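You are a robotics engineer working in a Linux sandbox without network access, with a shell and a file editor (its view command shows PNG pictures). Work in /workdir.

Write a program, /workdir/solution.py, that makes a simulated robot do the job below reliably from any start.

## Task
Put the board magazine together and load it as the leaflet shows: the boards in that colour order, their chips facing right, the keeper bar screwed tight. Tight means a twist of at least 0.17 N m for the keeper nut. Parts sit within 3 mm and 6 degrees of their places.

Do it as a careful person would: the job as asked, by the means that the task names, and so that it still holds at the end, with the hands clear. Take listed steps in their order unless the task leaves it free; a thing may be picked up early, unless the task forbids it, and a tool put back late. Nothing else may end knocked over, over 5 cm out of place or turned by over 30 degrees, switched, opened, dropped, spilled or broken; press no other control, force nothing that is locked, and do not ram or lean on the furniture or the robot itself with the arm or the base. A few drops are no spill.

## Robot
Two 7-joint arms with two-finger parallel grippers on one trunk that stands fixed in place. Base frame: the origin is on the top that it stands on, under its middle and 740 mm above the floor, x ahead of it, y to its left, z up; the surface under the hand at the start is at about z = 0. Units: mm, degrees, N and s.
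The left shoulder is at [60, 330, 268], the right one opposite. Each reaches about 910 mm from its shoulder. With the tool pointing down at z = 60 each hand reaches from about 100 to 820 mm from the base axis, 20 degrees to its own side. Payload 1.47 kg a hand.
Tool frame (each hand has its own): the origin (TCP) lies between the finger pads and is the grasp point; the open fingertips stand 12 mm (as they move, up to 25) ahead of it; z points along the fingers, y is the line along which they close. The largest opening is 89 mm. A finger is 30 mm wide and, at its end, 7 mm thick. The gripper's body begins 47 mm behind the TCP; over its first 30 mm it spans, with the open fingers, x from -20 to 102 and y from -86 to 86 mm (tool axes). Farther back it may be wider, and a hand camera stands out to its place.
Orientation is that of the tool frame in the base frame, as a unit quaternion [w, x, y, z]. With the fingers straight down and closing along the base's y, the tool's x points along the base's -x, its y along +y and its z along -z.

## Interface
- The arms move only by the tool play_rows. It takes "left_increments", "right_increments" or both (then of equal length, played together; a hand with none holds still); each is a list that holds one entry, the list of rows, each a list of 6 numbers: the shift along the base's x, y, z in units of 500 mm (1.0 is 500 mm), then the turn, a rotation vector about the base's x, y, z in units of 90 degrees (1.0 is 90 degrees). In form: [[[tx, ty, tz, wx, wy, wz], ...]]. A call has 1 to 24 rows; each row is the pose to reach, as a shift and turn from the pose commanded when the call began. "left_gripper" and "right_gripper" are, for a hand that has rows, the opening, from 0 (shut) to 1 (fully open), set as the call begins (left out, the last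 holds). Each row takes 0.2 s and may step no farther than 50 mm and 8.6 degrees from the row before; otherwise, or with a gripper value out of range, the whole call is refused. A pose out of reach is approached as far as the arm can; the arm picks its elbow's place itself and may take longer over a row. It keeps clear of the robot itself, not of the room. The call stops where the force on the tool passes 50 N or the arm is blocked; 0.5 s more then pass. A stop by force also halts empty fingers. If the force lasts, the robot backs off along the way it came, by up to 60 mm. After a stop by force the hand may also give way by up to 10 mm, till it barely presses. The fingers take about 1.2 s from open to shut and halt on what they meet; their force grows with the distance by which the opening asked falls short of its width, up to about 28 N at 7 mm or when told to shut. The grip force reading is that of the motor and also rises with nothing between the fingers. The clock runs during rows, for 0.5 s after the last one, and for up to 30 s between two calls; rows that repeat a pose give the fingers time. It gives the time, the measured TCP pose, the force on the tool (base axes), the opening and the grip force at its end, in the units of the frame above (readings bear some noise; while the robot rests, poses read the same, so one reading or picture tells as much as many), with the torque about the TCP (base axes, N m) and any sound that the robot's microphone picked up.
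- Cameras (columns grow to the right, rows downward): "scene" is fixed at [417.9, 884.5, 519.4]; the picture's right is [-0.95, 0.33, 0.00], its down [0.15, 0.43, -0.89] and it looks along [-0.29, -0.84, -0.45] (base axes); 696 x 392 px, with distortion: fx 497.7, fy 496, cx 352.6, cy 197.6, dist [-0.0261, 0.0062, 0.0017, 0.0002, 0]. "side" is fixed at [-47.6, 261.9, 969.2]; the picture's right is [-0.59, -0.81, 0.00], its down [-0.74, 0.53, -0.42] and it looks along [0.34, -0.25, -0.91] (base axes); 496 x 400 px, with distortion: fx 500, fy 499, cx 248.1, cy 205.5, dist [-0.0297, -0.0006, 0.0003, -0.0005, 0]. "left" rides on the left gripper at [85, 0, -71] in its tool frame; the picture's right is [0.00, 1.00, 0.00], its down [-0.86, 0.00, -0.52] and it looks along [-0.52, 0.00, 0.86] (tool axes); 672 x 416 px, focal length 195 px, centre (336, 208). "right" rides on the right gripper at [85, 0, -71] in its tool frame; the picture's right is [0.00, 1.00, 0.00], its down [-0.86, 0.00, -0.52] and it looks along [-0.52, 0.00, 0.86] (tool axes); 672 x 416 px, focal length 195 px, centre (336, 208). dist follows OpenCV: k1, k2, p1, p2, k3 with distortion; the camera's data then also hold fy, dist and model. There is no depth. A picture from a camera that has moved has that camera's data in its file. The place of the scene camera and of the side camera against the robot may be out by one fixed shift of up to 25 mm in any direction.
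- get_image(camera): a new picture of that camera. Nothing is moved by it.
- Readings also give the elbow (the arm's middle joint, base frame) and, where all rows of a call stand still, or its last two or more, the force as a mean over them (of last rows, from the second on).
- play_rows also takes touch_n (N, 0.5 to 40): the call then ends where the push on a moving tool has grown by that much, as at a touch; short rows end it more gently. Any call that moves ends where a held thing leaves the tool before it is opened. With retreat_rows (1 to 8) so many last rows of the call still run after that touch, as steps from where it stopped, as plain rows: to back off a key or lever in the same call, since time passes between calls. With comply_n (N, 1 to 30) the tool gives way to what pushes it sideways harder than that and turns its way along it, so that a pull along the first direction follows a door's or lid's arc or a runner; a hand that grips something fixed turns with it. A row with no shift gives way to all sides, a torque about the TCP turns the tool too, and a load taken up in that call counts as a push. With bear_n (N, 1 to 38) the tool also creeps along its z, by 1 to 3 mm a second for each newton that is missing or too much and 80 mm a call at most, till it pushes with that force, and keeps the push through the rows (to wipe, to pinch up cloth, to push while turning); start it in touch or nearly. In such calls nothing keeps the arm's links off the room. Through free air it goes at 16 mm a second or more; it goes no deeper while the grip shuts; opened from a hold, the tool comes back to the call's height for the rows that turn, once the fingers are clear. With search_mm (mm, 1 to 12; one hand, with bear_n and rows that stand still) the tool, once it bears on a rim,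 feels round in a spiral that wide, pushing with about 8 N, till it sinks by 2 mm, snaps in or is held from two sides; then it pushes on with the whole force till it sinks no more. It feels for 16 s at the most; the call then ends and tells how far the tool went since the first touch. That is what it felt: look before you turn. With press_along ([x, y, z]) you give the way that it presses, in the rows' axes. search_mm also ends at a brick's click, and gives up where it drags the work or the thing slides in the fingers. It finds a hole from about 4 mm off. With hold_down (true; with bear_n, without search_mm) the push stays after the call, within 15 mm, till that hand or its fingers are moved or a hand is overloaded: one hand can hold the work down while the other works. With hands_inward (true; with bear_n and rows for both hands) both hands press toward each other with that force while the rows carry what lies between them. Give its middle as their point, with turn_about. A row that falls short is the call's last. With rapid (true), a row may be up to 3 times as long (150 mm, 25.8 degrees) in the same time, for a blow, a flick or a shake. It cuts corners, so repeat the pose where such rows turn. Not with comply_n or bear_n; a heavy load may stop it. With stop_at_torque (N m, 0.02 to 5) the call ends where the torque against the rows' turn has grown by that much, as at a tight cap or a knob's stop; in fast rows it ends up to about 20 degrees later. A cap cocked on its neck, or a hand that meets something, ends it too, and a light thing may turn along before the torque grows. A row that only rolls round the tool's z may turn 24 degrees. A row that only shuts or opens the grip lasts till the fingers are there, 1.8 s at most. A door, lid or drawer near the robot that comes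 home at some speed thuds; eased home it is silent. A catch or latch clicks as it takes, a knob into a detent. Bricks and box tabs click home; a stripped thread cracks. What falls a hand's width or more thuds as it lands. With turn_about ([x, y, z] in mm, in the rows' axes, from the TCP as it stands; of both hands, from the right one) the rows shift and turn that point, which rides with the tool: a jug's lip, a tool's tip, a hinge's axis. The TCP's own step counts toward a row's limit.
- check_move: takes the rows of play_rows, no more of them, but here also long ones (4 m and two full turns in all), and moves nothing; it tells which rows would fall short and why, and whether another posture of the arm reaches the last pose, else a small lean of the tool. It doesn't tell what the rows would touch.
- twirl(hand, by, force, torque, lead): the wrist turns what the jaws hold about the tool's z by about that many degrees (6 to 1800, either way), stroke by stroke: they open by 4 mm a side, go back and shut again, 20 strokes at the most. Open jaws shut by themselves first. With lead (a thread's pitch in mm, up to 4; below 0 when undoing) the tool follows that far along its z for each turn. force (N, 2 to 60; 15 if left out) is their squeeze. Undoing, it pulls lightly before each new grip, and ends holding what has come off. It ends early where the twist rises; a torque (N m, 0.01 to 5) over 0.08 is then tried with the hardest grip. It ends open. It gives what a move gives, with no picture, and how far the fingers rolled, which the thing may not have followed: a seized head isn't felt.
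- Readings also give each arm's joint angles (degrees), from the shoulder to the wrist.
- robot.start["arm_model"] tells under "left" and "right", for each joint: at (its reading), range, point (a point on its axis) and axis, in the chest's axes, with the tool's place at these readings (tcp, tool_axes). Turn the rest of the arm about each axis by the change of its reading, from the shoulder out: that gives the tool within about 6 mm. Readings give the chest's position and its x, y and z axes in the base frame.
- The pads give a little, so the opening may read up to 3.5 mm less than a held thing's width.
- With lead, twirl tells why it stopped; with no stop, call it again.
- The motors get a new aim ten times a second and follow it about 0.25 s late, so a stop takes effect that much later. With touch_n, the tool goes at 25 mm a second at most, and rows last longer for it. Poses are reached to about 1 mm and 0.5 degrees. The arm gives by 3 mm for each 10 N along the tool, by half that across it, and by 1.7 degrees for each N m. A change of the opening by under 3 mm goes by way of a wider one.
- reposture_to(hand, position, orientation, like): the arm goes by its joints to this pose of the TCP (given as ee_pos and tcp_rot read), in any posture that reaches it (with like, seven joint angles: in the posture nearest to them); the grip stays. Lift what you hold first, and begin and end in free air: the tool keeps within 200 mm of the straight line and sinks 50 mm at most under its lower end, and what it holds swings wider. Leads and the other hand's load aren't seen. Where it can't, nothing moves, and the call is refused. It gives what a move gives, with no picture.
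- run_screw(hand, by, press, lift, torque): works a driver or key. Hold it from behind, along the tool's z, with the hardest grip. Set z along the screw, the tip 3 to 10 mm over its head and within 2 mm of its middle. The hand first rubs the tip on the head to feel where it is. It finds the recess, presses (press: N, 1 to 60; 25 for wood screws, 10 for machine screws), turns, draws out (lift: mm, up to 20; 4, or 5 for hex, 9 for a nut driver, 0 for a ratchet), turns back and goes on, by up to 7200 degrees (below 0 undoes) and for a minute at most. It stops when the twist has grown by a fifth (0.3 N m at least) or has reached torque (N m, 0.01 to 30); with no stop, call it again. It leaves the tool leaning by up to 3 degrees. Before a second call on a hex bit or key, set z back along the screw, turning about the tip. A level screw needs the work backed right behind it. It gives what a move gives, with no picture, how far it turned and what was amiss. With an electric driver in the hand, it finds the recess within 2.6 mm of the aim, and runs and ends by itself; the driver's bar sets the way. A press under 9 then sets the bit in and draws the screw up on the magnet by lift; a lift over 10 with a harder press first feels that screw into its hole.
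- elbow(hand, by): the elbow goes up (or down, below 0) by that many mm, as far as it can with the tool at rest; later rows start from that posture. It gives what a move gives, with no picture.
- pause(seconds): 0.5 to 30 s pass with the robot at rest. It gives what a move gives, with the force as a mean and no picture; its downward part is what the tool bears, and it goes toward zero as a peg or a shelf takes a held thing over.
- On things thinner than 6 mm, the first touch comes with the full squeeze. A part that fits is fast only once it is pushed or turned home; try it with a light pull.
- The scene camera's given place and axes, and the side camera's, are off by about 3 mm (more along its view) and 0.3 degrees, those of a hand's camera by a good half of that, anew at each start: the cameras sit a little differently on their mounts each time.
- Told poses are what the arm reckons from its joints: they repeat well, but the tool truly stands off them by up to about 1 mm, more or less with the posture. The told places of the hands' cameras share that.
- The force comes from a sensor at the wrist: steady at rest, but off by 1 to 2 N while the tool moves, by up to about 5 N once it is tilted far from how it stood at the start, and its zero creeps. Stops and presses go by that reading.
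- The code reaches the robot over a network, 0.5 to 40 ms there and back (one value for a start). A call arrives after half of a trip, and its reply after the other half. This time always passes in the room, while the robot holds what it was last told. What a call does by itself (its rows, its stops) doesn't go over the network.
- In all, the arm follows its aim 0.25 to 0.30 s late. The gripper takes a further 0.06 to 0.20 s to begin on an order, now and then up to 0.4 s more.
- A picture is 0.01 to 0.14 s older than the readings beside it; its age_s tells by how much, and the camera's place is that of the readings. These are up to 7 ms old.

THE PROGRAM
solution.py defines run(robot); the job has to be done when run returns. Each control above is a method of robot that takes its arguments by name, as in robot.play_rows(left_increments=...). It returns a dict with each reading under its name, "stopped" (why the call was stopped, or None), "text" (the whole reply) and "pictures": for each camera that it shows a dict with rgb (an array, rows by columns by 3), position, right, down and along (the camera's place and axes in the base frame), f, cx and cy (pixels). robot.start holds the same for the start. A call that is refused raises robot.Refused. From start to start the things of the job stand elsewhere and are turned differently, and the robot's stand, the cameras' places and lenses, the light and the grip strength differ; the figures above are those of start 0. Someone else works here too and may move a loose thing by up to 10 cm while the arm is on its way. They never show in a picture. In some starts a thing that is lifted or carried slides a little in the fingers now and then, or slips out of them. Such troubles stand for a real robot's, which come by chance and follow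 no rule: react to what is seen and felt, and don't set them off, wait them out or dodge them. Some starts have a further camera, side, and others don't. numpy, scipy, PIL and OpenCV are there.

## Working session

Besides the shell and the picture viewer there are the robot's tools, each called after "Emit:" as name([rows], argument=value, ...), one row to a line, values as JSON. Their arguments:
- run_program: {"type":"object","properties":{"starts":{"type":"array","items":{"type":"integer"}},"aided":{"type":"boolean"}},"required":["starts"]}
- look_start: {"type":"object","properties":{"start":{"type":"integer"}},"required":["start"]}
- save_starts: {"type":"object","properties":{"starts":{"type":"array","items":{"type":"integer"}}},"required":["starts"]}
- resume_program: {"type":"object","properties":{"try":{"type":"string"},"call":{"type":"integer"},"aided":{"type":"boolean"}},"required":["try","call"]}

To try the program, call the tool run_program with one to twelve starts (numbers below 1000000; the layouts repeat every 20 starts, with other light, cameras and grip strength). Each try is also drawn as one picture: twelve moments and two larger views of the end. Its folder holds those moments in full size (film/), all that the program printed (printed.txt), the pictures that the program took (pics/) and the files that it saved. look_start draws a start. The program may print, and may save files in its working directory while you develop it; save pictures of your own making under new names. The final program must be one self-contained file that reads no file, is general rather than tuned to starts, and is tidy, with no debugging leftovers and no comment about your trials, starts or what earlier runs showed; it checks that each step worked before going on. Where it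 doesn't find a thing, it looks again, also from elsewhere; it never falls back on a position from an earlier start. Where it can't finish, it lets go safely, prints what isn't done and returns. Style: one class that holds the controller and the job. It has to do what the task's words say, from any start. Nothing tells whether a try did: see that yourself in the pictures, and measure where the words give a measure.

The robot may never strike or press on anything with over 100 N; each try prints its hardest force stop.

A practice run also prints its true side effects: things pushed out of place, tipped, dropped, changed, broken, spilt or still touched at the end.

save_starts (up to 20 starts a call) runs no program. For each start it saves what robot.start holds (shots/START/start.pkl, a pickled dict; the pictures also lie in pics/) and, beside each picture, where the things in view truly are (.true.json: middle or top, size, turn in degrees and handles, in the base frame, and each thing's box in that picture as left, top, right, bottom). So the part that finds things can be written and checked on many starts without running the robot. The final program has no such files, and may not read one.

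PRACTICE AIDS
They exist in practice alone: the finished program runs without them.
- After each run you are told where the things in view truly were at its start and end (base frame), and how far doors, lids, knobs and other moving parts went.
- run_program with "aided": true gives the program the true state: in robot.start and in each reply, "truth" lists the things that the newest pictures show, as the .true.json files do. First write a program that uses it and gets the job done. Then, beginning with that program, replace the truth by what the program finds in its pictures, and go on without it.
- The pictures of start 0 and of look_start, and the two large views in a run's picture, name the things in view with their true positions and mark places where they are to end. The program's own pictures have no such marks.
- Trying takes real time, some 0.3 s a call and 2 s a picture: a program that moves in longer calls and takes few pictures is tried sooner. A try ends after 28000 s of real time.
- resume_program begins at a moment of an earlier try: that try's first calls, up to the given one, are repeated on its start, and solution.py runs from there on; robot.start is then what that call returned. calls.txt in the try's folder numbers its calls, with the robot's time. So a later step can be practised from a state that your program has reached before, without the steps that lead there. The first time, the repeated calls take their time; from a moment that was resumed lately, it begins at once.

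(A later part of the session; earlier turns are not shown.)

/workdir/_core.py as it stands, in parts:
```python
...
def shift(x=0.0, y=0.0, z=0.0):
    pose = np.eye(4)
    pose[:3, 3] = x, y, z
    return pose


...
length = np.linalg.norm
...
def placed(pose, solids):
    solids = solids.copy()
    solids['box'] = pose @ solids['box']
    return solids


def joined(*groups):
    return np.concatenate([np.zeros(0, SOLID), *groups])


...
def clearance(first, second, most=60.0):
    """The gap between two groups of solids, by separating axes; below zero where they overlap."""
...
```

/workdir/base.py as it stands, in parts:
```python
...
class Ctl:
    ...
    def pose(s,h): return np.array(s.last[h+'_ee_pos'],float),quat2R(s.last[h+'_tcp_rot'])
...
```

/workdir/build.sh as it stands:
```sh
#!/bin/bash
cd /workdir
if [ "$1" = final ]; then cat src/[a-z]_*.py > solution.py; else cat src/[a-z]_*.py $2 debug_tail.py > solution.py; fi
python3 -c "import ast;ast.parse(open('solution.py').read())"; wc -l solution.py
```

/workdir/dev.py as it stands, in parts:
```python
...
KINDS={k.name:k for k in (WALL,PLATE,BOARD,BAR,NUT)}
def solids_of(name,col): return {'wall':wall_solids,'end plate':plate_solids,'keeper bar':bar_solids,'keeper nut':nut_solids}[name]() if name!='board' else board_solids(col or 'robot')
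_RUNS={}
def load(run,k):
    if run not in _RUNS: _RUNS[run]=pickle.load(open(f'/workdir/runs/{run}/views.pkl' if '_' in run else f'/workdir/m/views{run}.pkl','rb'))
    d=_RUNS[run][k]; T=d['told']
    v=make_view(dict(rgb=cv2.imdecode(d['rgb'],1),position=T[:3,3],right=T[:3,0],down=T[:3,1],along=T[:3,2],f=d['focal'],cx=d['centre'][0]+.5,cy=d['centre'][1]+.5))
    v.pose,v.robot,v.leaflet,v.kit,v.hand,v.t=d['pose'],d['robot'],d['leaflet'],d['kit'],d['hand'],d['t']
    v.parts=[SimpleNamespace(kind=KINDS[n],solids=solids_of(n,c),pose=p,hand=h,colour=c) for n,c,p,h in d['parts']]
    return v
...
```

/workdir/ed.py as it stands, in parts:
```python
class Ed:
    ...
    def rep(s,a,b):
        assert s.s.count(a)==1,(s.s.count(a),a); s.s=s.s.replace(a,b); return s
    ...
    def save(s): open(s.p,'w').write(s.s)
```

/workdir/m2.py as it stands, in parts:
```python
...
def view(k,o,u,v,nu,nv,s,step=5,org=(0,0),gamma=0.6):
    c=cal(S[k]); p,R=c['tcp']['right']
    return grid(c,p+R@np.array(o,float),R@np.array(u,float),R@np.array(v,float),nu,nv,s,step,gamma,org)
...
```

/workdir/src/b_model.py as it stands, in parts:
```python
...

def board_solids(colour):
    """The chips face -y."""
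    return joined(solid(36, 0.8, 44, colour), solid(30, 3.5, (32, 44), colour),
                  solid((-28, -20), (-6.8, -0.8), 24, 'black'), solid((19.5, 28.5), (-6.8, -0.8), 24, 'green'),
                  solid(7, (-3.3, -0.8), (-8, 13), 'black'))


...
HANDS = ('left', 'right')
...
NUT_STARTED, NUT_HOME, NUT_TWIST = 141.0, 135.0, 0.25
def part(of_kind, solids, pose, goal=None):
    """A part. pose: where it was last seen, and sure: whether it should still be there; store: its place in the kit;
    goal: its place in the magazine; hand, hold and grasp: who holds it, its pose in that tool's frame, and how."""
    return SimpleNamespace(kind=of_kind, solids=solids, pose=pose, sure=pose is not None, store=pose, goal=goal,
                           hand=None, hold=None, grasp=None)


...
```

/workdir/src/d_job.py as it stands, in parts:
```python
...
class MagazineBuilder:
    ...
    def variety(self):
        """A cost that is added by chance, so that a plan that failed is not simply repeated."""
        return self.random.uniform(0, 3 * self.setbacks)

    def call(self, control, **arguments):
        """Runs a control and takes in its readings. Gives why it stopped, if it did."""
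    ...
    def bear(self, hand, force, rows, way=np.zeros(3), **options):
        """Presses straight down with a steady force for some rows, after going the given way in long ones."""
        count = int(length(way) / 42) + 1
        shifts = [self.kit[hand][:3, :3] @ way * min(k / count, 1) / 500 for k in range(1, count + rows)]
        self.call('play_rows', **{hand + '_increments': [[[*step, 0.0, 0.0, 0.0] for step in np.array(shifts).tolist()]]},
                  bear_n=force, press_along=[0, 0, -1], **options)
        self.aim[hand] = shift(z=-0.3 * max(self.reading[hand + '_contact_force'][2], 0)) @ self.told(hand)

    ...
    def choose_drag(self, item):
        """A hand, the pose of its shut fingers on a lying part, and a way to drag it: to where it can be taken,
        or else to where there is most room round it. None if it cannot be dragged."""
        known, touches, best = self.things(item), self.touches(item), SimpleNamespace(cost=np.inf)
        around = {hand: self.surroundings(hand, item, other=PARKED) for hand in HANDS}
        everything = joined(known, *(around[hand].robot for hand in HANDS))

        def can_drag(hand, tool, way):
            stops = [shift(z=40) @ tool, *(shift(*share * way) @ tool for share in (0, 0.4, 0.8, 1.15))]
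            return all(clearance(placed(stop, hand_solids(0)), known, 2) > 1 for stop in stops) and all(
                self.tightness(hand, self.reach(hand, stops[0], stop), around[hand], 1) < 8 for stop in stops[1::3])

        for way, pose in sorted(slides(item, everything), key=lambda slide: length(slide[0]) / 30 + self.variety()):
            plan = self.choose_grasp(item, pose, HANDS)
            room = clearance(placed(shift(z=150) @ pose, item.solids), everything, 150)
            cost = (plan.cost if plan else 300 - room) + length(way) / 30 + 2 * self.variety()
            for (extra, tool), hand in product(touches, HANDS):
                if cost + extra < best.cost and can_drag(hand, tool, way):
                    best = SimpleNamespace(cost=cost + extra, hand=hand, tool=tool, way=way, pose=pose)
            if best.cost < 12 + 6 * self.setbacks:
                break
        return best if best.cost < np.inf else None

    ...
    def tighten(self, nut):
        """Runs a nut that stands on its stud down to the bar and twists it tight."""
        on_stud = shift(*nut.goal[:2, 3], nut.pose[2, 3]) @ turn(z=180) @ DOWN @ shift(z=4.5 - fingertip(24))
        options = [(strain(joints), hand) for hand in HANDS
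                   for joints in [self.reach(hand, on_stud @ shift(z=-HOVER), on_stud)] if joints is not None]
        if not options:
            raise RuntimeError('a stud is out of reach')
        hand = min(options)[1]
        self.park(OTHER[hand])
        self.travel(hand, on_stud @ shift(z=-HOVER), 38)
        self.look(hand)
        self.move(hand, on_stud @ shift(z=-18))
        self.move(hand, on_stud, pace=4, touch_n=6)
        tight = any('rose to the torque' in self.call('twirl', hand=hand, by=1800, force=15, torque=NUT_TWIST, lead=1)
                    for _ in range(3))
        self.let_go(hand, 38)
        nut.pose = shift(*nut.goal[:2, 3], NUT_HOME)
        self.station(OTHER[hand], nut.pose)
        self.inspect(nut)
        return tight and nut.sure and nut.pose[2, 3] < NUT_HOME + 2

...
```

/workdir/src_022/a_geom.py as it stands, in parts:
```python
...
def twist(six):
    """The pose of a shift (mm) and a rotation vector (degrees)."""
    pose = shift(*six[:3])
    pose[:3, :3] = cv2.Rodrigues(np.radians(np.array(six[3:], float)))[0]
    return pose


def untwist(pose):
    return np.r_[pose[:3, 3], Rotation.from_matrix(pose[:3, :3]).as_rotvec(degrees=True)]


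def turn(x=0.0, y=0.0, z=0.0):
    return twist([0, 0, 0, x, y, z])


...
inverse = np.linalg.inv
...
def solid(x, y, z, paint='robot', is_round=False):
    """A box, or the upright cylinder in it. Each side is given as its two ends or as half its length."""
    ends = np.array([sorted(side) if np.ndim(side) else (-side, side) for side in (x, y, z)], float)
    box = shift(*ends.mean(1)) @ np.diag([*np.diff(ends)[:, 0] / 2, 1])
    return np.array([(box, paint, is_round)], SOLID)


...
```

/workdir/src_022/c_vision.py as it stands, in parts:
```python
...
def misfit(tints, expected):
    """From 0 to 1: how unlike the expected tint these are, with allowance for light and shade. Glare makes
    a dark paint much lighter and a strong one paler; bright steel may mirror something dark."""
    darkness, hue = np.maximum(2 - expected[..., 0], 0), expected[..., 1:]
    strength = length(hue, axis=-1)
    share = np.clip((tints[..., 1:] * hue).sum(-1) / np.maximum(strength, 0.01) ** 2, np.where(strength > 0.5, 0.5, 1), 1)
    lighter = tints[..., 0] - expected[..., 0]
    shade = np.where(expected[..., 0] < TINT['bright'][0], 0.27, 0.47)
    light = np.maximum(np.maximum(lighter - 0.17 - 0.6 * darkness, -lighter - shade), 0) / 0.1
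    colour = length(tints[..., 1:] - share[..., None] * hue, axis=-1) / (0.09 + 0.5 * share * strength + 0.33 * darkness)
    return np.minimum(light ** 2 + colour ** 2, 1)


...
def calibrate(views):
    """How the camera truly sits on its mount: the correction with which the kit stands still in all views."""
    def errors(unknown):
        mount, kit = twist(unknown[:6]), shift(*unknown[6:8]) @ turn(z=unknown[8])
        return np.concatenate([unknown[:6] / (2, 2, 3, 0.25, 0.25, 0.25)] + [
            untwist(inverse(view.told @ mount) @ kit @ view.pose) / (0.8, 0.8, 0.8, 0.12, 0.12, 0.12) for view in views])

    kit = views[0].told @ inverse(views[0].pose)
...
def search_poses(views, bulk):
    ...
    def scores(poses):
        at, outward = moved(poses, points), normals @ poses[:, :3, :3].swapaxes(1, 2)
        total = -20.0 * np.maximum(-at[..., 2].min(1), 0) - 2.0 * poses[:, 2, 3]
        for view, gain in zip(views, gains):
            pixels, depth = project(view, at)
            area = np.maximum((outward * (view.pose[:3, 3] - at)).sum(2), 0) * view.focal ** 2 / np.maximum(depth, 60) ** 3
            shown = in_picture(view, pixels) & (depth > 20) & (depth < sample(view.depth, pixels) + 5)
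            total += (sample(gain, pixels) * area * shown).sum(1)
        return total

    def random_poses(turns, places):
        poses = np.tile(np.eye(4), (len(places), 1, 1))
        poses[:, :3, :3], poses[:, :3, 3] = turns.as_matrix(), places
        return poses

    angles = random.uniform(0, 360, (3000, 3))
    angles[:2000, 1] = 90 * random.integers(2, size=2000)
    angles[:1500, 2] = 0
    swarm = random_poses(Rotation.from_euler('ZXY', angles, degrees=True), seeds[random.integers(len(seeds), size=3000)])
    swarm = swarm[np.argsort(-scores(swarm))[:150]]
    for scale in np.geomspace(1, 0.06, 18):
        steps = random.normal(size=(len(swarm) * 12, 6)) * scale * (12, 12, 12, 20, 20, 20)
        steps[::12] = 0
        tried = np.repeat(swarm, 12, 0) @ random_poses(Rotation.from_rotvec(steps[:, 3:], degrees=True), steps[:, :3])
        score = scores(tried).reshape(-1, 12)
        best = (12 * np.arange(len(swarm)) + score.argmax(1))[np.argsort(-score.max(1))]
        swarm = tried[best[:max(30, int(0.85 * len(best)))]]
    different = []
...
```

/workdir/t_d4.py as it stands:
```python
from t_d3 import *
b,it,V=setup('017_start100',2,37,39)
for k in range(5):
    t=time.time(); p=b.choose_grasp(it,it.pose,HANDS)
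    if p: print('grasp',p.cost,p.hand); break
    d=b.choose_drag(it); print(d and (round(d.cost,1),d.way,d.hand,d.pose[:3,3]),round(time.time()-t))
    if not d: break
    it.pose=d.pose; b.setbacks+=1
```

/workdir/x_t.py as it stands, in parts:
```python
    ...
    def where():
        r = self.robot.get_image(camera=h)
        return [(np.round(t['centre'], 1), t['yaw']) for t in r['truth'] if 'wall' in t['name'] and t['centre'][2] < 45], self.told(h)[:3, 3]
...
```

```bash
cd /workdir && export OMP_NUM_THREADS=1 OPENBLAS_NUM_THREADS=1 && python3 - <<'E'
from ed import Ed
e=Ed('src/d_job.py')
e.rep("""        or else to where there is most room round it. None if it cannot be dragged.""","""        or else as far as can be from where it has lain so far. None if it cannot be dragged.""")
e.rep("""        everything = joined(known, *(around[hand].robot for hand in HANDS))
""","""        everything = joined(known, *(around[hand].robot for hand in HANDS))
        item.haunts.append(item.pose[:3, 3])
""")
e.rep("""            room = clearance(placed(shift(z=150) @ pose, item.solids), everything, 150)
            cost = (plan.cost if plan else 300 - room) + length(way) / 30 + 2 * self.variety()
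""","""            novelty = length(item.haunts - pose[:3, 3], axis=1).min()
            cost = (plan.cost if plan else 500 - 3 * novelty) + length(way) / 30 + 2 * self.variety()
""")
e.save()
e=Ed('src/b_model.py')
e.rep("""    goal: its place in the magazine; hand, hold and grasp: who holds it, its pose in that tool's frame, and how.\"\"\"
""","""    goal: its place in the magazine; hand, hold and grasp: who holds it, its pose in that tool's frame, and how;
    haunts: the spots from which it had to be dragged.\"\"\"
""")
e.rep("hand=None, hold=None, grasp=None)","hand=None, hold=None, grasp=None, haunts=[])")
e.save()
E
sed -i 's/range(5)/range(10)/' t_d4.py; python3 t_d4.py
```

```text
(np.float64(388.1), array([ 0., 40.,  0.]), 'right', array([-69.33, 249.42,  10.  ])) 5
(np.float64(448.9), array([ -0., -20.,   0.]), 'right', array([-69.33, 229.42,  10.  ])) 8
(np.float64(449.8), array([-17.32,  10.  ,   0.  ]), 'right', array([-86.65, 239.42,   9.84])) 5
(np.float64(451.6), array([ -0., -20.,   0.]), 'right', array([-86.65, 219.42,  10.  ])) 9
(np.float64(421.8), array([ -0., -40.,   0.]), 'right', array([-86.65, 179.42,  10.  ])) 6
(np.float64(225.2), array([  -0., -100.,    0.]), 'right', array([-86.65,  79.42,  10.  ])) 5
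(np.float64(60.3), array([-60.62, -35.  ,   0.  ]), 'left', array([-147.27,   44.42,    2.  ])) 3
grasp 48.740886195580295 right
```

```bash
cd /workdir; grep -h "twirl" runs/022_start12[1-8]/log.txt | sed -E 's/ +/ /g' | cut -c1-260 | head -6; grep -h "tighten gave" runs/022*/log.txt | awk '{print $5}' | sort | uniq -c; grep -n "'robot'" src/*.py | cut -c1-60; awk 'length>120{print FILENAME":"FNR": "length}' src/*.py
```

```text
 850.9 94 r twirl {'by': 1800, 'force': 15, 'torque': 0.25, 'lead': 1} [ 0.9 123.1 157.2] F [0.0, 0.3, -0.1] op 37.2 [76, 29, -4, 89, 3, 62, 162] 990.0
 912.2 94 r twirl {'by': 1800, 'force': 15, 'torque': 0.25, 'lead': 1} [ 1.1 123.4 154.3] F [-0.1, 0.4, 0.0] op 36.1 [74, 29, -1, 90, 1, 61, 164] 900.0
 949.2 94 r twirl {'by': 1800, 'force': 15, 'torque': 0.25, 'lead': 1} [ 0.6 123.5 153.1] F [0.0, 0.3, -0.1] op 36.1 [62, 30, 14, 90, -7, 61, 77] the twist at the wrist rose to the torque asked for 306.0
 1140.3 121 l twirl {'by': 1800, 'force': 15, 'torque': 0.25, 'lead': 1} [ 0.6 -123.5 158.1] F [0.1, 0.7, -1.1] op 37.2 [57, -13, 5, 143, 2, 49, -159] 1120.0
 1201.7 121 l twirl {'by': 1800, 'force': 15, 'torque': 0.25, 'lead': 1} [ -0.2 -122.8 155.1] F [0.5, 0.9, -1.4] op 37.2 [54, -13, 8, 144, 3, 48, -160] 900.0
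 1235.8 121 l twirl {'by': 1800, 'force': 15, 'torque': 0.25, 'lead': 1} [ 0.3 -122.6 154.4] F [0.4, 0.7, -1.1] op 37.2 [41, -14, 21, 143, 8, 49, -50] the twist at the wrist rose to the torque asked for 141.0
     24 True
src/a_geom.py:101:def solid(x, y, z, paint='robot', is_round
src/c_vision.py:75:    contrast[(np.abs(contrast[:, 0]) < 0.
src/c_vision.py:76:    distinct = length(contrast, axis=1) >
src/c_vision.py:246:    paints, reach = np.append(scene['pai
src/c_vision.py:247:    paints[(reach > 900) | (paints == 's
src/d_job.py:786:        self.boards = [part(BOARD, board_so
src/c_vision.py:159: 122
src/c_vision.py:163: 121
src/c_vision.py:192: 121
src/c_vision.py:317: 123
src/c_vision.py:330: 121
src/d_job.py:94: 122
```

```bash
cd /workdir && export OMP_NUM_THREADS=1 OPENBLAS_NUM_THREADS=1 && sed -i "s/'robot'/'unknown'/g" src/*.py && python3 - <<'E'
from ed import Ed
e=Ed('src/d_job.py')
e.rep("board_solids('unknown')","board_solids()")
e.rep("return self.random.uniform(0, 3 * self.setbacks)","return self.random.uniform(0, 3 * min(self.setbacks, 5))")
e.rep("""        shifts = [self.kit[hand][:3, :3] @ way * min(k / count, 1) / 500 for k in range(1, count + rows)]
        self.call('play_rows', **{hand + '_increments': [[[*step, 0.0, 0.0, 0.0] for step in np.array(shifts).tolist()]]},
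                  bear_n=force, press_along=[0, 0, -1], **options)
""","""        whole = np.r_[self.kit[hand][:3, :3] @ way / 500, 0, 0, 0]
        options[hand + '_increments'] = [[(whole * min(k / count, 1)).tolist() for k in range(1, count + rows)]]
        self.call('play_rows', bear_n=force, press_along=[0, 0, -1], **options)
""")
e.rep("""torque=NUT_TWIST, lead=1)
                    for _ in range(3))""","""torque=NUT_TWIST, lead=1)
                    for _ in range(5))""")
e.rep("best.cost < 12 + 6 * self.setbacks","best.cost < 12 + 2 * self.variety()")
e.save()
e=Ed('src/b_model.py')
e.rep("def board_solids(colour):","def board_solids(colour='unknown'):")
e.save()
e=Ed('src/a_geom.py')
e.rep('''    """A box, or the upright cylinder in it. Each side is given as its two ends or as half its length."""''','''    """A box, or the upright cylinder in it. Each side is given as its two ends or as half its length.
    Where the paint is unknown, nothing is expected of the pictures."""''')
e.save()
e=Ed('src/c_vision.py')
e.rep("""    share = np.clip((tints[..., 1:] * hue).sum(-1) / np.maximum(strength, 0.01) ** 2, np.where(strength > 0.5, 0.5, 1), 1)
""","""    palest = np.where(strength > 0.5, 0.5, 1)
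    share = np.clip((tints[..., 1:] * hue).sum(-1) / np.maximum(strength, 0.01) ** 2, palest, 1)
""")
e.rep("""    colour = length(tints[..., 1:] - share[..., None] * hue, axis=-1) / (0.09 + 0.5 * share * strength + 0.33 * darkness)
""","""    allowed = 0.09 + 0.5 * share * strength + 0.33 * darkness
    colour = length(tints[..., 1:] - share[..., None] * hue, axis=-1) / allowed
""")
e.rep("""    def errors(unknown):
        mount, kit = twist(unknown[:6]), shift(*unknown[6:8]) @ turn(z=unknown[8])
        return np.concatenate([unknown[:6] / (2, 2, 3, 0.25, 0.25, 0.25)] + [
            untwist(inverse(view.told @ mount) @ kit @ view.pose) / (0.8, 0.8, 0.8, 0.12, 0.12, 0.12) for view in views])
""","""    def errors(unknown):
        mount, kit = twist(unknown[:6]), shift(*unknown[6:8]) @ turn(z=unknown[8])
        misses = np.array([untwist(inverse(view.told @ mount) @ kit @ view.pose) for view in views])
        return np.append(unknown[:6] / (2, 2, 3, 0.25, 0.25, 0.25), misses / (0.8, 0.8, 0.8, 0.12, 0.12, 0.12))
""")
e.rep("""            area = np.maximum((outward * (view.pose[:3, 3] - at)).sum(2), 0) * view.focal ** 2 / np.maximum(depth, 60) ** 3
""","""            facing = np.maximum((outward * (view.pose[:3, 3] - at)).sum(2), 0)
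            area = facing * view.focal ** 2 / np.maximum(depth, 60) ** 3
""")
e.rep("""    swarm = random_poses(Rotation.from_euler('ZXY', angles, degrees=True), seeds[random.integers(len(seeds), size=3000)])
""","""    places = seeds[random.integers(len(seeds), size=3000)]
    swarm = random_poses(Rotation.from_euler('ZXY', angles, degrees=True), places)
""")
e.save()
e=Ed('dev.py')
e.rep("    v.parts=[","    v.robot=v.robot.copy(); v.robot['paint']='unknown'\n    v.parts=[")
e.rep("board_solids(col or 'robot')","board_solids(col or 'unknown')")
e.save()
E
awk 'length>120{print FILENAME":"FNR": "$0}' src/*.py
cat x_drop.py; ./mockall.sh 5 '16 3:flat 13:back' && tail -n 30 m/out_5.txt m/out_16_3_flat_13_back.txt
```

```text
# ---- development only: lets parts fall on purpose, to test the recovery
_RNG = [None]; _DROPS = {}
_trv = MagazineBuilder.travel
def _travel(self, hand, goal, opening=None, make_room=True):
    item = self.load(hand)
    if _RNG[0] is None:
        r = _RNG[0] = np.random.default_rng(int(self.robot.start['pictures']['left']['rgb'].sum()) % 100000)
        for i in [*r.choice([0, 1, 99]).reshape(1), r.choice([2, 3]), *r.choice(range(4, 12), 2, replace=False), r.choice([12, 99]), r.choice([13, 14])]:
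            _DROPS[int(i)] = r.uniform(0.1, 0.95)
        print('drops', _DROPS)
    i = [k for k, p in enumerate(self.parts) if p is item]
    if i and i[0] in _DROPS:
        way = self.route(hand, goal, self.opening(hand))
        if way:
            path = path_through([self.tool(hand), *way, goal], 5); n = int(_DROPS.pop(i[0]) * len(path))
            self.move(hand, *path[:n][::5], path[n])
            _log('DROP', _name(item), _p(item.pose)); item.hand, item.sure = None, False
            self.grip(hand, min(self.opening(hand) + 12, 88)); raise InterruptedError('dropped on purpose')
    return _trv(self, hand, goal, opening, make_room)
MagazineBuilder.travel = _travel
_ins = MagazineBuilder.install
def _install(self, item):
    try: _ins(self, item)
    except RuntimeError as e:
        print('FAILED', _name(item), e); _log('FAILED', _name(item), e)
        if item.kind is WALL or item.kind is NUT: raise
        if item.hand: self.lay_down(item)
MagazineBuilder.install = _install
==> m/out_5.txt <==
 1 MOCK 67 hand right wall11 -5.2 [130. -0. 97.4]
 1 the left hand has no free way; trying again
 1 the magazine is built, loaded and screwed tight
 1 5 sim 1068 real 157 pictures 124

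==> m/out_16_3_flat_13_back.txt <==
 1 MOCK 154 dropped end plate 153.59999999999997 [ -62.4 298.8 24.5 5. -124.9 -124.9]
 1 the end plate slipped out; trying again
 1 the board slipped out; trying again
 1 the magazine is built, loaded and screwed tight
 1 16 sim 1205 real 161 pictures 139
```

```bash
cd /workdir && grep -n -B8 -A16 "no free way" m/log5.txt | sed -E 's/F \[0, 0, 0\] //; s/ +/ /g' | cut -c1-260
```

```text
539- 818.6 115 locate gave None [-245.9 -196.7 10. -0. -0. 0.1]
540- 818.6 125 take nut14 left cost 4.1 op 42 w 24 tip [ 0. 0. -7.] z [ 0. -0. -10.] x [ 2.6 -9.7 0. ]
541- 818.6 125 park right
542- 818.6 126 noroute left from [-245.4 -196.6 69.3] to [-245.9 -196.7 87.9] [ 93. 12. -0. 131. 0. 37. -118.] room 30 piece 17 vs unknown [-259.4 -341.7 268.6] 14.6 | [ 93. 10. -0. 130. 0. 40. 18.] room 30 piece 17 vs unknown [-259.4 -341.7 268.6] 18.7 |
543- 818.6 126 park right
544- 818.6 126 noroute left from [-245.4 -196.6 69.3] to [-245.9 -196.7 87.9] [ 93. 12. -0. 131. 0. 37. -118.] room 30 piece 17 vs unknown [-259.4 -341.7 268.6] 14.6 | [ 93. 10. -0. 130. 0. 40. 18.] room 30 piece 17 vs unknown [-259.4 -341.7 268.6] 18.7 |
545- 818.6 126 park left
546- 828.2 133 noroute left from [ 42.5 107.3 806.2] to [-245.9 -196.7 87.9] [ 30. -35. -0. 78. 0. 72. -0.] room 30 piece 0 vs beige [56. 0. 4.] 20 | [ 93. 10. -0. 130. 0. 40. 18.] room 30 piece 17 vs unknown [-259.4 -341.7 268.6] 18.7 |
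547: 828.2 133 !! travel the left hand has no free way
548- 828.2 137 take nut14 left cost 4.3 op 42 w 24 tip [ 0. 0. -7.] z [ 0. -0. -10.] x [ 2.6 -9.7 0. ]
549- 828.2 137 park right
550- 828.2 144 noroute left from [ 42.5 107.3 806.2] to [-245.9 -196.7 87.9] [ 30. -35. -0. 78. 0. 72. -0.] room 30 piece 0 vs beige [56. 0. 4.] 20 | [ 93. 10. -0. 130. 0. 40. 18.] room 30 piece 17 vs unknown [-259.4 -341.7 268.6] 18.7 |
551- 828.2 144 park right
552- 833.1 149 l play_ [ 95.4 115.6 357.9] op 42.0 [35, -8, -3, 103, -10, 105, -2] 
553- 838.0 149 l play_ [-245.7 -196.8 87.9] op 42.0 [66, 11, 27, 130, -8, 40, 24] 
554- 838.7 149 l play_ [-246.2 -197. 87.5] op 42.0 [66, 12, 27, 130, -8, 40, 24] 
555- 841.2 149 l repos [-246.2 -197. 87.5] op 42.0 [93, 10, 0, 130, 0, 40, 18] 
556- 841.2 149 look 114 l True [-224.8 -277.8 156.6] kit [283.89 70.15 -0.49 0.01 0.03 0.03]
557- 841.2 149 likeliest 1 1 [-245.9 -196.8 10. -0.1 -0. 0.1] lean 0 1.0 622
558- 842.9 149 l play_ [-246. -196.8 45.9] op 42.0 [93, 16, 0, 131, 0, 33, 18] 
559- 845.0 149 l play_ {'touch_n': 6} [-246.5 -196.7 27.8] op 42.0 [93, 18, 0, 132, 0, 30, 18] 
560- 845.0 149 MOCK gripped keeper nut [ 0.4 0. 17.4] 15
561- 845.7 149 l play_ [-245.9 -197.4 27.5] op 24 [93, 18, 0, 131, 0, 31, 18] 
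562- 856.6 150 r play_ [ 160.1 -223.3 236.9] op 70.0 [20, 15, -14, 102, 31, 99, 31] 
563- 857.9 150 r play_ [ 148.1 -226.9 215.2] op 70.0 [19, 18, -14, 103, 33, 101, 32] 
```

```bash
cd /workdir && cp -r src src_023 && ./build.sh dev x_drop.py
```

```text
1930 solution.py
```

Emit:
run_program(starts=[140,142,144,145,146,149,152,154,155,156])

```text
start 140: the program ran to its end; ended at 2112 s after 584 calls; force stops 0; side effects: none; picture: runs/023_start140/film.png
truly, at the start (base frame, mm): grooved wall middle [394.0, 120.0, 44.0], turned -90.0 degrees; grooved wall middle [366.0, 120.0, 44.0], turned 90.0 degrees; green finished board middle [360.0, 396.0, 52.0], turned 0.0 degrees; green finished board middle [280.0, -84.0, 52.0], turned 0.0 degrees; blue finished board middle [360.0, -164.0, 52.0], turned 0.0 degrees; red finished board middle [280.0, 316.0, 52.0], turned 0.0 degrees; green finished board middle [280.0, -164.0, 52.0], turned 0.0 degrees; blue finished board middle [280.0, 396.0, 52.0], turned 0.0 degrees; blue finished board middle [360.0, 316.0, 52.0], turned 0.0 degrees; red finished board middle [360.0, -84.0, 52.0], turned 0.0 degrees; end plate middle [198.0, 345.0, 30.0], turned -90.0 degrees; end plate middle [198.0, -105.0, 30.0], turned -90.0 degrees; keeper bar middle [322.0, 120.0, 20.0], turned -90.0 degrees; keeper nut middle [55.0, 450.0, 7.0], turned 145.0 degrees; keeper nut middle [100.0, -4.0, 7.0], turned 68.0 degrees; board magazine leaflet middle [528.0, 108.0, 133.0], turned -90.0 degrees
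truly, at the end (base frame, mm): grooved wall middle [429.0, 122.0, 33.0], turned -90.0 degrees; grooved wall middle [197.0, 120.0, 50.0], turned 90.0 degrees; green finished board middle [360.0, 395.0, 52.0], turned 0.0 degrees; green finished board middle [280.0, -85.0, 52.0], turned 0.0 degrees; blue finished board middle [360.0, -165.0, 52.0], turned 0.0 degrees; red finished board middle [280.0, 315.0, 52.0], turned 0.0 degrees; green finished board middle [280.0, -165.0, 52.0], turned 0.0 degrees; blue finished board middle [280.0, 395.0, 52.0], turned 0.0 degrees; blue finished board middle [360.0, 315.0, 52.0], turned 0.0 degrees; red finished board middle [360.0, -85.0, 52.0], turned 0.0 degrees; end plate middle [198.0, 345.0, 30.0], turned -90.0 degrees; end plate middle [198.0, -105.0, 30.0], turned -90.0 degrees; keeper bar middle [322.0, 120.0, 20.0], turned -90.0 degrees; keeper nut middle [55.0, 450.0, 7.0], turned 145.0 degrees; keeper nut middle [100.0, -4.0, 7.0], turned 68.0 degrees
drops {1: 0.12968746750056864, 2: 0.39659509257455716, 8: 0.3169358191849555, 4: 0.37461775981683776, 12: 0.4879599748885398, 13: 0.6557601455678586}
the leaflet shows green, green, blue, red, green, blue, blue, red
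dropped on purpose; trying again
FAILED wall1 the wall could not be put in
stopped, as the wall could not be put in. Not done: the walls, the end plates, the boards, the keeper bar, the keeper nuts

start 142: the program ran to its end; ended at 1739 s after 659 calls; force stops 0; side effects: none; picture: runs/023_start142/film.png
truly, at the start (base frame, mm): grooved wall middle [394.0, 70.0, 44.0], turned -90.0 degrees; grooved wall middle [366.0, 70.0, 44.0], turned 90.0 degrees; green finished board middle [360.0, 346.0, 52.0], turned 0.0 degrees; green finished board middle [280.0, -134.0, 52.0], turned 0.0 degrees; blue finished board middle [360.0, -214.0, 52.0], turned 0.0 degrees; red finished board middle [280.0, 266.0, 52.0], turned 0.0 degrees; green finished board middle [280.0, -214.0, 52.0], turned 0.0 degrees; blue finished board middle [280.0, 346.0, 52.0], turned 0.0 degrees; blue finished board middle [360.0, 266.0, 52.0], turned 0.0 degrees; red finished board middle [360.0, -134.0, 52.0], turned 0.0 degrees; end plate middle [198.0, 295.0, 30.0], turned -90.0 degrees; end plate middle [198.0, -155.0, 30.0], turned -90.0 degrees; keeper bar middle [322.0, 70.0, 20.0], turned -90.0 degrees; keeper nut middle [463.0, 398.0, 7.0], turned 125.0 degrees; keeper nut middle [396.0, -268.0, 15.0], turned -56.0 degrees; board magazine leaflet middle [550.0, 98.0, 133.0], turned -93.0 degrees
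truly, at the end (base frame, mm): grooved wall middle [271.0, 70.0, 50.0], turned -90.0 degrees; grooved wall middle [197.0, 70.0, 50.0], turned 90.0 degrees; green finished board middle [234.0, 57.0, 72.0], turned 0.0 degrees; green finished board middle [234.0, 145.0, 72.0], turned 0.0 degrees; blue finished board middle [234.0, 101.0, 72.0], turned 0.0 degrees; red finished board middle [125.0, 190.0, 6.0], turned -169.0 degrees; green finished board middle [234.0, 123.0, 72.0], turned 0.0 degrees; blue finished board middle [234.0, 35.0, 72.0], turned 0.0 degrees; blue finished board middle [234.0, 13.0, 72.0], turned 0.0 degrees; red finished board middle [234.0, 79.0, 72.0], turned 0.0 degrees; end plate middle [234.0, 165.0, 64.0], turned -180.0 degrees; end plate middle [234.0, -24.0, 64.0], turned 0.0 degrees; keeper bar middle [322.0, 70.0, 20.0], turned -90.0 degrees; keeper nut middle [463.0, 398.0, 7.0], turned 125.0 degrees; keeper nut middle [396.0, -268.0, 15.0], turned -56.0 degrees; magazine base middle [234.0, 70.0, 72.0], turned -90.0 degrees
d has no free way; trying again
the right hand has no free way; trying again
the right hand has no free way; trying again
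the right hand has no free way; trying again
the right hand has no free way; trying again
the right hand has no free way; trying again
the right hand has no free way; trying again
the right hand has no free way; trying again
the right hand has no free way; trying again
the right hand has no free way; trying again
the right hand has no free way; trying again
the right hand has no free way; trying again
the right hand has no free way; trying again
the right hand has no free way; trying again
the right hand has no free way; trying again
the right hand has no free way; trying again
the right hand has no free way; trying again
the right hand has no free way; trying again
FAILED bar12 the keeper bar could not be put in
the right hand has no free way; trying again
the right hand has no free way; trying again
the right hand has no free way; trying again
the right hand has no free way; trying again
the right hand has no free way; trying again
the right hand has no free way; trying again
the right hand has no free way; trying again
the right hand has no free way; trying again
the right hand has no free way; trying again
the right hand has no free way; trying again
the right hand has no free way; trying again
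the right hand has no free way; trying again
the right hand has no free way; trying again
the right hand has no free way; trying again
the right hand has no free way; trying again
the right hand has no free way; trying again
the right hand has no free way; trying again
the right hand has no free way; trying again
the right hand has no free way; trying again
the right hand has no free way; trying again
the right hand has no free way; trying again
the right hand has no free way; trying again
the right hand has no free way; trying again
the right hand has no free way; trying again
the right hand has no free way; trying again
the right hand has no free way; trying again
the right hand has no free way; trying again
the right hand has no free way; trying again
the right hand has no free way; trying again
the right hand has no free way; trying again
the right hand has no free way; trying again
the right hand has no free way; trying again
FAILED nut13 the keeper nut could not be put in
stopped, as the keeper nut could not be put in. Not done: the keeper nuts
the right hand has no free way
the right hand has no free way
the right hand has no free way

start 144: the program crashed; ended at 1512 s after 661 calls; force stops 0; side effects: none; picture: runs/023_start144/film.png
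truly, at the start (base frame, mm): grooved wall middle [394.0, 120.0, 44.0], turned -90.0 degrees; grooved wall middle [366.0, 120.0, 44.0], turned 90.0 degrees; green finished board middle [360.0, 396.0, 52.0], turned 0.0 degrees; green finished board middle [280.0, -84.0, 52.0], turned 0.0 degrees; blue finished board middle [360.0, -164.0, 52.0], turned 0.0 degrees; red finished board middle [280.0, 316.0, 52.0], turned 0.0 degrees; green finished board middle [280.0, -164.0, 52.0], turned 0.0 degrees; blue finished board middle [280.0, 396.0, 52.0], turned 0.0 degrees; blue finished board middle [360.0, 316.0, 52.0], turned 0.0 degrees; red finished board middle [360.0, -84.0, 52.0], turned 0.0 degrees; end plate middle [198.0, 345.0, 30.0], turned -90.0 degrees; end plate middle [198.0, -105.0, 30.0], turned -90.0 degrees; keeper bar middle [322.0, 120.0, 20.0], turned -90.0 degrees; keeper nut middle [164.0, 488.0, 10.0], turned 6.0 degrees; keeper nut middle [70.0, -218.0, 7.0], turned -98.0 degrees; board magazine leaflet middle [542.0, 133.0, 133.0], turned -94.0 degrees
truly, at the end (base frame, mm): grooved wall middle [271.0, 120.0, 50.0], turned -90.0 degrees; grooved wall middle [197.0, 120.0, 50.0], turned 90.0 degrees; green finished board middle [234.0, 108.0, 72.0], turned 0.0 degrees; green finished board middle [234.0, 196.0, 72.0], turned 0.0 degrees; blue finished board middle [234.0, 152.0, 72.0], turned 0.0 degrees; red finished board middle [234.0, 42.0, 72.0], turned 0.0 degrees; green finished board middle [234.0, 174.0, 72.0], turned 0.0 degrees; blue finished board middle [234.0, 86.0, 72.0], turned 0.0 degrees; blue finished board middle [235.0, 64.0, 72.0], turned 0.0 degrees; red finished board middle [234.0, 130.0, 72.0], turned 0.0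 degrees; end plate middle [234.0, 215.0, 64.0], turned -180.0 degrees; end plate middle [234.0, 26.0, 64.0], turned 0.0 degrees; keeper bar middle [245.0, 122.0, 127.0], turned -90.0 degrees; keeper nut middle [164.0, 488.0, 10.0], turned 6.0 degrees; keeper nut middle [70.0, -218.0, 7.0], turned -98.0 degrees
drops {0: 0.6911247256721355, 3: 0.21782632016849024, 8: 0.8131944208949293, 11: 0.7886500556473358, 12: 0.832421883649482, 14: 0.8820686182702199}
the leaflet shows green, green, blue, red, green, blue, blue, red
dropped on purpose; trying again
dropped on purpose; trying again
dropped on purpose; trying again
the right arm did not get there: it fell short; trying again
dropped on purpose; trying again
dropped on purpose; trying again
FAILED bar12 the keeper bar is nowhere to be seen
Traceback (most recent call last):
  File "solution.py", line 1904, in run
    try: b.do_job()
         ~~~~~~~~^^
  File "solution.py", line 1802, in do_job
    steps[0][1]()
    ~~~~~~~~~~~^^
  File "solution.py", line 1768, in lay_bar
    self.install(self.bar)
    ~~~~~~~~~~~~^^^^^^^^^^
  File "solution.py", line 1862, in outer
    if after: after(self, r, *a, **k)
              ~~~~~^^^^^^^^^^^^^^^^^^
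  File "solution.py", line 1894, in <lambda>
    _wrap('install', before=lambda s, it: _log('INSTALL', _name(it), getattr(it, 'colour', ''), 'goal', _p(it.goal)), after=lambda s, r, it: _log('HOME', _name(it), error_of(it)[0], round(error_of(it)[1], 1)))
                                                                                                                                                                     ~~~~~~~~^^^^
  File "solution.py", line 469, in error_of
    errors = [step_between(item.goal @ turn(z=yaw), item.pose) for yaw in item.kind.turns]
              ~~~~~~~~~~~~^^^^^^^^^^^^^^^^^^^^^^^^^^^^^^^^^^^^
  File "solution.py", line 54, in step_between
    return np.r_[goal[:3, 3] - start[:3, 3], untwist(goal @ inverse(start))[3:]]
                 ~~~~^^^^^^^
TypeError: 'NoneType' object is not subscriptable

start 145: the program ran to its end; ended at 1379 s after 572 calls; force stops 0; side effects: magazine keeper is still touched; picture: runs/023_start145/film.png
truly, at the start (base frame, mm): grooved wall middle [444.0, 70.0, 44.0], turned -90.0 degrees; grooved wall middle [416.0, 70.0, 44.0], turned 90.0 degrees; green finished board middle [410.0, 346.0, 52.0], turned 0.0 degrees; green finished board middle [330.0, -134.0, 52.0], turned 0.0 degrees; blue finished board middle [410.0, -214.0, 52.0], turned 0.0 degrees; red finished board middle [330.0, 266.0, 52.0], turned 0.0 degrees; green finished board middle [330.0, -214.0, 52.0], turned 0.0 degrees; blue finished board middle [330.0, 346.0, 52.0], turned 0.0 degrees; blue finished board middle [410.0, 266.0, 52.0], turned 0.0 degrees; red finished board middle [410.0, -134.0, 52.0], turned 0.0 degrees; end plate middle [248.0, 295.0, 30.0], turned -90.0 degrees; end plate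 middle [248.0, -155.0, 30.0], turned -90.0 degrees; keeper bar middle [372.0, 70.0, 20.0], turned -90.0 degrees; keeper nut middle [135.0, 59.0, 7.0], turned -1.0 degrees; keeper nut middle [38.0, -127.0, 7.0], turned -157.0 degrees; board magazine leaflet middle [596.0, 99.0, 133.0], turned -87.0 degrees
truly, at the end (base frame, mm): grooved wall middle [321.0, 70.0, 50.0], turned -90.0 degrees; grooved wall middle [247.0, 70.0, 50.0], turned 90.0 degrees; green finished board middle [284.0, 57.0, 72.0], turned 0.0 degrees; green finished board middle [284.0, 145.0, 72.0], turned 0.0 degrees; blue finished board middle [284.0, 101.0, 72.0], turned 0.0 degrees; red finished board middle [283.0, -9.0, 72.0], turned 0.0 degrees; green finished board middle [284.0, 123.0, 72.0], turned 0.0 degrees; blue finished board middle [284.0, 35.0, 72.0], turned 0.0 degrees; blue finished board middle [284.0, 13.0, 72.0], turned 0.0 degrees; red finished board middle [284.0, 79.0, 72.0], turned 0.0 degrees; end plate middle [284.0, 165.0, 64.0], turned 0.0 degrees; end plate middle [284.0, -24.0, 64.0], turned 0.0 degrees; keeper bar middle [371.0, 70.0, 45.0], turned -90.0 degrees; keeper nut middle [135.0, 59.0, 7.0], turned -1.0 degrees; keeper nut middle [38.0, -127.0, 7.0], turned -157.0 degrees; beige kit board middle [340.0, 70.0, 10.0], turned -90.0 degrees
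gain
the right hand has no free way; trying again
the right arm did not get there: it fell short; trying again
dropped on purpose; trying again
dropped on purpose; trying again
the right arm did not get there: it fell short; trying again
the right arm did not get there: it fell short; trying again
the right arm did not get there: it fell short; trying again
the right arm did not get there: it fell short; trying again
the right arm did not get there: it fell short; trying again
the right arm did not get there: it fell short; trying again
the right arm did not get there: it fell short; trying again
the right arm did not get there: it fell short; trying again
the right arm did not get there: it fell short; trying again
the right arm did not get there: it fell short; trying again
the right arm did not get there: it fell short; trying again
the right arm did not get there: it fell short; trying again
the right arm did not get there: it fell short; trying again
the right arm did not get there: it fell short; trying again
the right arm did not get there: it fell short; trying again
the right arm did not get there: it fell short; trying again
the right arm did not get there: it fell short; trying again
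the right arm did not get there: it fell short; trying again
the right arm did not get there: it fell short; trying again
the right arm did not get there: it fell short; trying again
the right arm did not get there: it fell short; trying again
the right arm did not get there: it fell short; trying again
the right arm did not get there: it fell short; trying again
the right arm did not get there: it fell short; trying again
the right arm did not get there: it fell short; trying again
the right arm did not get there: it fell short; trying again
the right arm did not get there: it fell short; trying again
the right arm did not get there: it fell short; trying again
the right arm did not get there: it fell short; trying again
the right arm did not get there: it fell short; trying again
the right arm did not get there: it fell short; trying again
FAILED bar12 the keeper bar could not be put in
stopped, as the right arm did not get there: it fell short. Not done: the keeper bar, the keeper nuts
the right arm did not get there: it fell short
the right arm did not get there: it fell short
the right arm did not get there: it fell short
the right arm did not get there: it fell short
the right arm did not get there: it fell short
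the right arm did not get there: it fell short

start 146: the program ran to its end; ended at 2122 s after 590 calls; force stops 0; side effects: none; picture: runs/023_start146/film.png
truly, at the start (base frame, mm): grooved wall middle [444.0, 20.0, 44.0], turned -90.0 degrees; grooved wall middle [416.0, 20.0, 44.0], turned 90.0 degrees; green finished board middle [410.0, 296.0, 52.0], turned 0.0 degrees; green finished board middle [330.0, -184.0, 52.0], turned 0.0 degrees; blue finished board middle [410.0, -264.0, 52.0], turned 0.0 degrees; red finished board middle [330.0, 216.0, 52.0], turned 0.0 degrees; green finished board middle [330.0, -264.0, 52.0], turned 0.0 degrees; blue finished board middle [330.0, 296.0, 52.0], turned 0.0 degrees; blue finished board middle [410.0, 216.0, 52.0], turned 0.0 degrees; red finished board middle [410.0, -184.0, 52.0], turned 0.0 degrees; end plate middle [248.0, 245.0, 30.0], turned -90.0 degrees; end plate middle [248.0, -205.0, 30.0], turned -90.0 degrees; keeper bar middle [372.0, 20.0, 20.0], turned -90.0 degrees; keeper nut middle [533.0, 275.0, 7.0], turned 158.0 degrees; keeper nut middle [174.0, -312.0, 7.0], turned 143.0 degrees; board magazine leaflet middle [580.0, -27.0, 133.0], turned -89.0 degrees
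truly, at the end (base frame, mm): grooved wall middle [478.0, 19.0, 34.0], turned -90.0 degrees; grooved wall middle [247.0, 20.0, 50.0], turned 90.0 degrees; green finished board middle [410.0, 295.0, 52.0], turned 0.0 degrees; green finished board middle [330.0, -185.0, 52.0], turned 0.0 degrees; blue finished board middle [410.0, -265.0, 52.0], turned 0.0 degrees; red finished board middle [330.0, 215.0, 52.0], turned 0.0 degrees; green finished board middle [330.0, -265.0, 52.0], turned 0.0 degrees; blue finished board middle [330.0, 295.0, 52.0], turned 0.0 degrees; blue finished board middle [410.0, 215.0, 52.0], turned 0.0 degrees; red finished board middle [410.0, -185.0, 52.0], turned 0.0 degrees; end plate middle [248.0, 245.0, 30.0], turned -90.0 degrees; end plate middle [248.0, -205.0, 30.0], turned -90.0 degrees; keeper bar middle [372.0, 20.0, 20.0], turned -90.0 degrees; keeper nut middle [533.0, 275.0, 7.0], turned 158.0 degrees; keeper nut middle [174.0, -312.0, 7.0], turned 143.0 degrees
drops {1: 0.5745664574147461, 3: 0.5613565256985599, 9: 0.4602419638999449, 8: 0.11447083222470467, 99: 0.46057520019428033, 14: 0.3895859833222477}
the leaflet shows green, green, blue, red, green, blue, blue, red
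the wall slipped out; trying again
the left hand has no free way; trying again
FAILED wall1 the wall could not be put in
stopped, as the wall could not be put in. Not done: the walls, the end plates, the boards, the keeper bar, the keeper nuts

start 149: the program ran to its end; ended at 1610 s after 628 calls; force stops 0; side effects: none; picture: runs/023_start149/film.png
truly, at the start (base frame, mm): grooved wall middle [394.0, 120.0, 44.0], turned -90.0 degrees; grooved wall middle [366.0, 120.0, 44.0], turned 90.0 degrees; green finished board middle [360.0, 396.0, 52.0], turned 0.0 degrees; green finished board middle [280.0, -84.0, 52.0], turned 0.0 degrees; blue finished board middle [360.0, -164.0, 52.0], turned 0.0 degrees; red finished board middle [280.0, 316.0, 52.0], turned 0.0 degrees; green finished board middle [280.0, -164.0, 52.0], turned 0.0 degrees; blue finished board middle [280.0, 396.0, 52.0], turned 0.0 degrees; blue finished board middle [360.0, 316.0, 52.0], turned 0.0 degrees; red finished board middle [360.0, -84.0, 52.0], turned 0.0 degrees; end plate middle [198.0, 345.0, 30.0], turned -90.0 degrees; end plate middle [198.0, -105.0, 30.0], turned -90.0 degrees; keeper bar middle [322.0, 120.0, 20.0], turned -90.0 degrees; keeper nut middle [122.0, 198.0, 7.0], turned -35.0 degrees; keeper nut middle [176.0, -234.0, 15.0], turned -153.0 degrees; board magazine leaflet middle [543.0, 64.0, 133.0], turned -94.0 degrees
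truly, at the end (base frame, mm): grooved wall middle [271.0, 120.0, 50.0], turned -90.0 degrees; grooved wall middle [197.0, 120.0, 50.0], turned 90.0 degrees; green finished board middle [234.0, 107.0, 72.0], turned 0.0 degrees; green finished board middle [234.0, 195.0, 72.0], turned 0.0 degrees; blue finished board middle [234.0, 151.0, 72.0], turned 0.0 degrees; red finished board middle [233.0, 41.0, 72.0], turned 0.0 degrees; green finished board middle [234.0, 173.0, 72.0], turned 0.0 degrees; blue finished board middle [233.0, 85.0, 72.0], turned 0.0 degrees; blue finished board middle [234.0, 63.0, 72.0], turned 0.0 degrees; red finished board middle [234.0, 129.0, 72.0], turned 0.0 degrees; end plate middle [234.0, 215.0, 64.0], turned -180.0 degrees; end plate middle [234.0, 25.0, 64.0], turned 0.0 degrees; keeper bar middle [234.0, 120.0, 121.0], turned -90.0 degrees; keeper nut middle [234.0, 244.0, 132.0], turned -92.0 degrees; keeper nut middle [176.0, -234.0, 15.0], turned -153.0 degrees; magazine base middle [234.0, 120.0, 72.0], turned -90.0 degrees
drops {1: 0.3925933972263862, 3: 0.25041000655957, 8: 0.2976346024206461, 6: 0.30532320175366634, 99: 0.23583984341740602, 14: 0.7605436732794327}
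the leaflet shows green, green, blue, red, green, blue, blue, red
dropped on purpose; trying again
dropped on purpose; trying again
dropped on purpose; trying again
dropped on purpose; trying again
the board has to be held another way; trying again
the left arm did not get there: it fell short; trying again
the left arm did not get there: it fell short; trying again
the left arm did not get there: it fell short; trying again
the left arm did not get there: it fell short; trying again
the left arm did not get there: it fell short; trying again
the left arm did not get there: it fell short; trying again
the left arm did not get there: it fell short; trying again
the left arm did not get there: it fell short; trying again
the left arm did not get there: it fell short; trying again
the left arm did not get there: it fell short; trying again
the left arm did not get there: it fell short; trying again
the left arm did not get there: it fell short; trying again
the left arm did not get there: it fell short; trying again
the left arm did not get there: it fell short; trying again
the left arm did not get there: it fell short; trying again
the left arm did not get there: it fell short; trying again
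the left arm did not get there: it fell short; trying again
the left arm did not get there: it fell short; trying again
the left arm did not get there: it fell short; trying again
the left arm did not get there: it fell short; trying again
the left hand has no free way; trying again
the left hand has no free way; trying again
the left hand has no free way; trying again
the left arm did not get there: it fell short; trying again
the left hand has no free way; trying again
the left hand has no free way; trying again
the left arm did not get there: it fell short; trying again
the left hand has no free way; trying again
the left hand has no free way; trying again
the left hand has no free way; trying again
the left hand has no free way; trying again
the left hand has no free way; trying again
FAILED nut14 the keeper nut could not be put in
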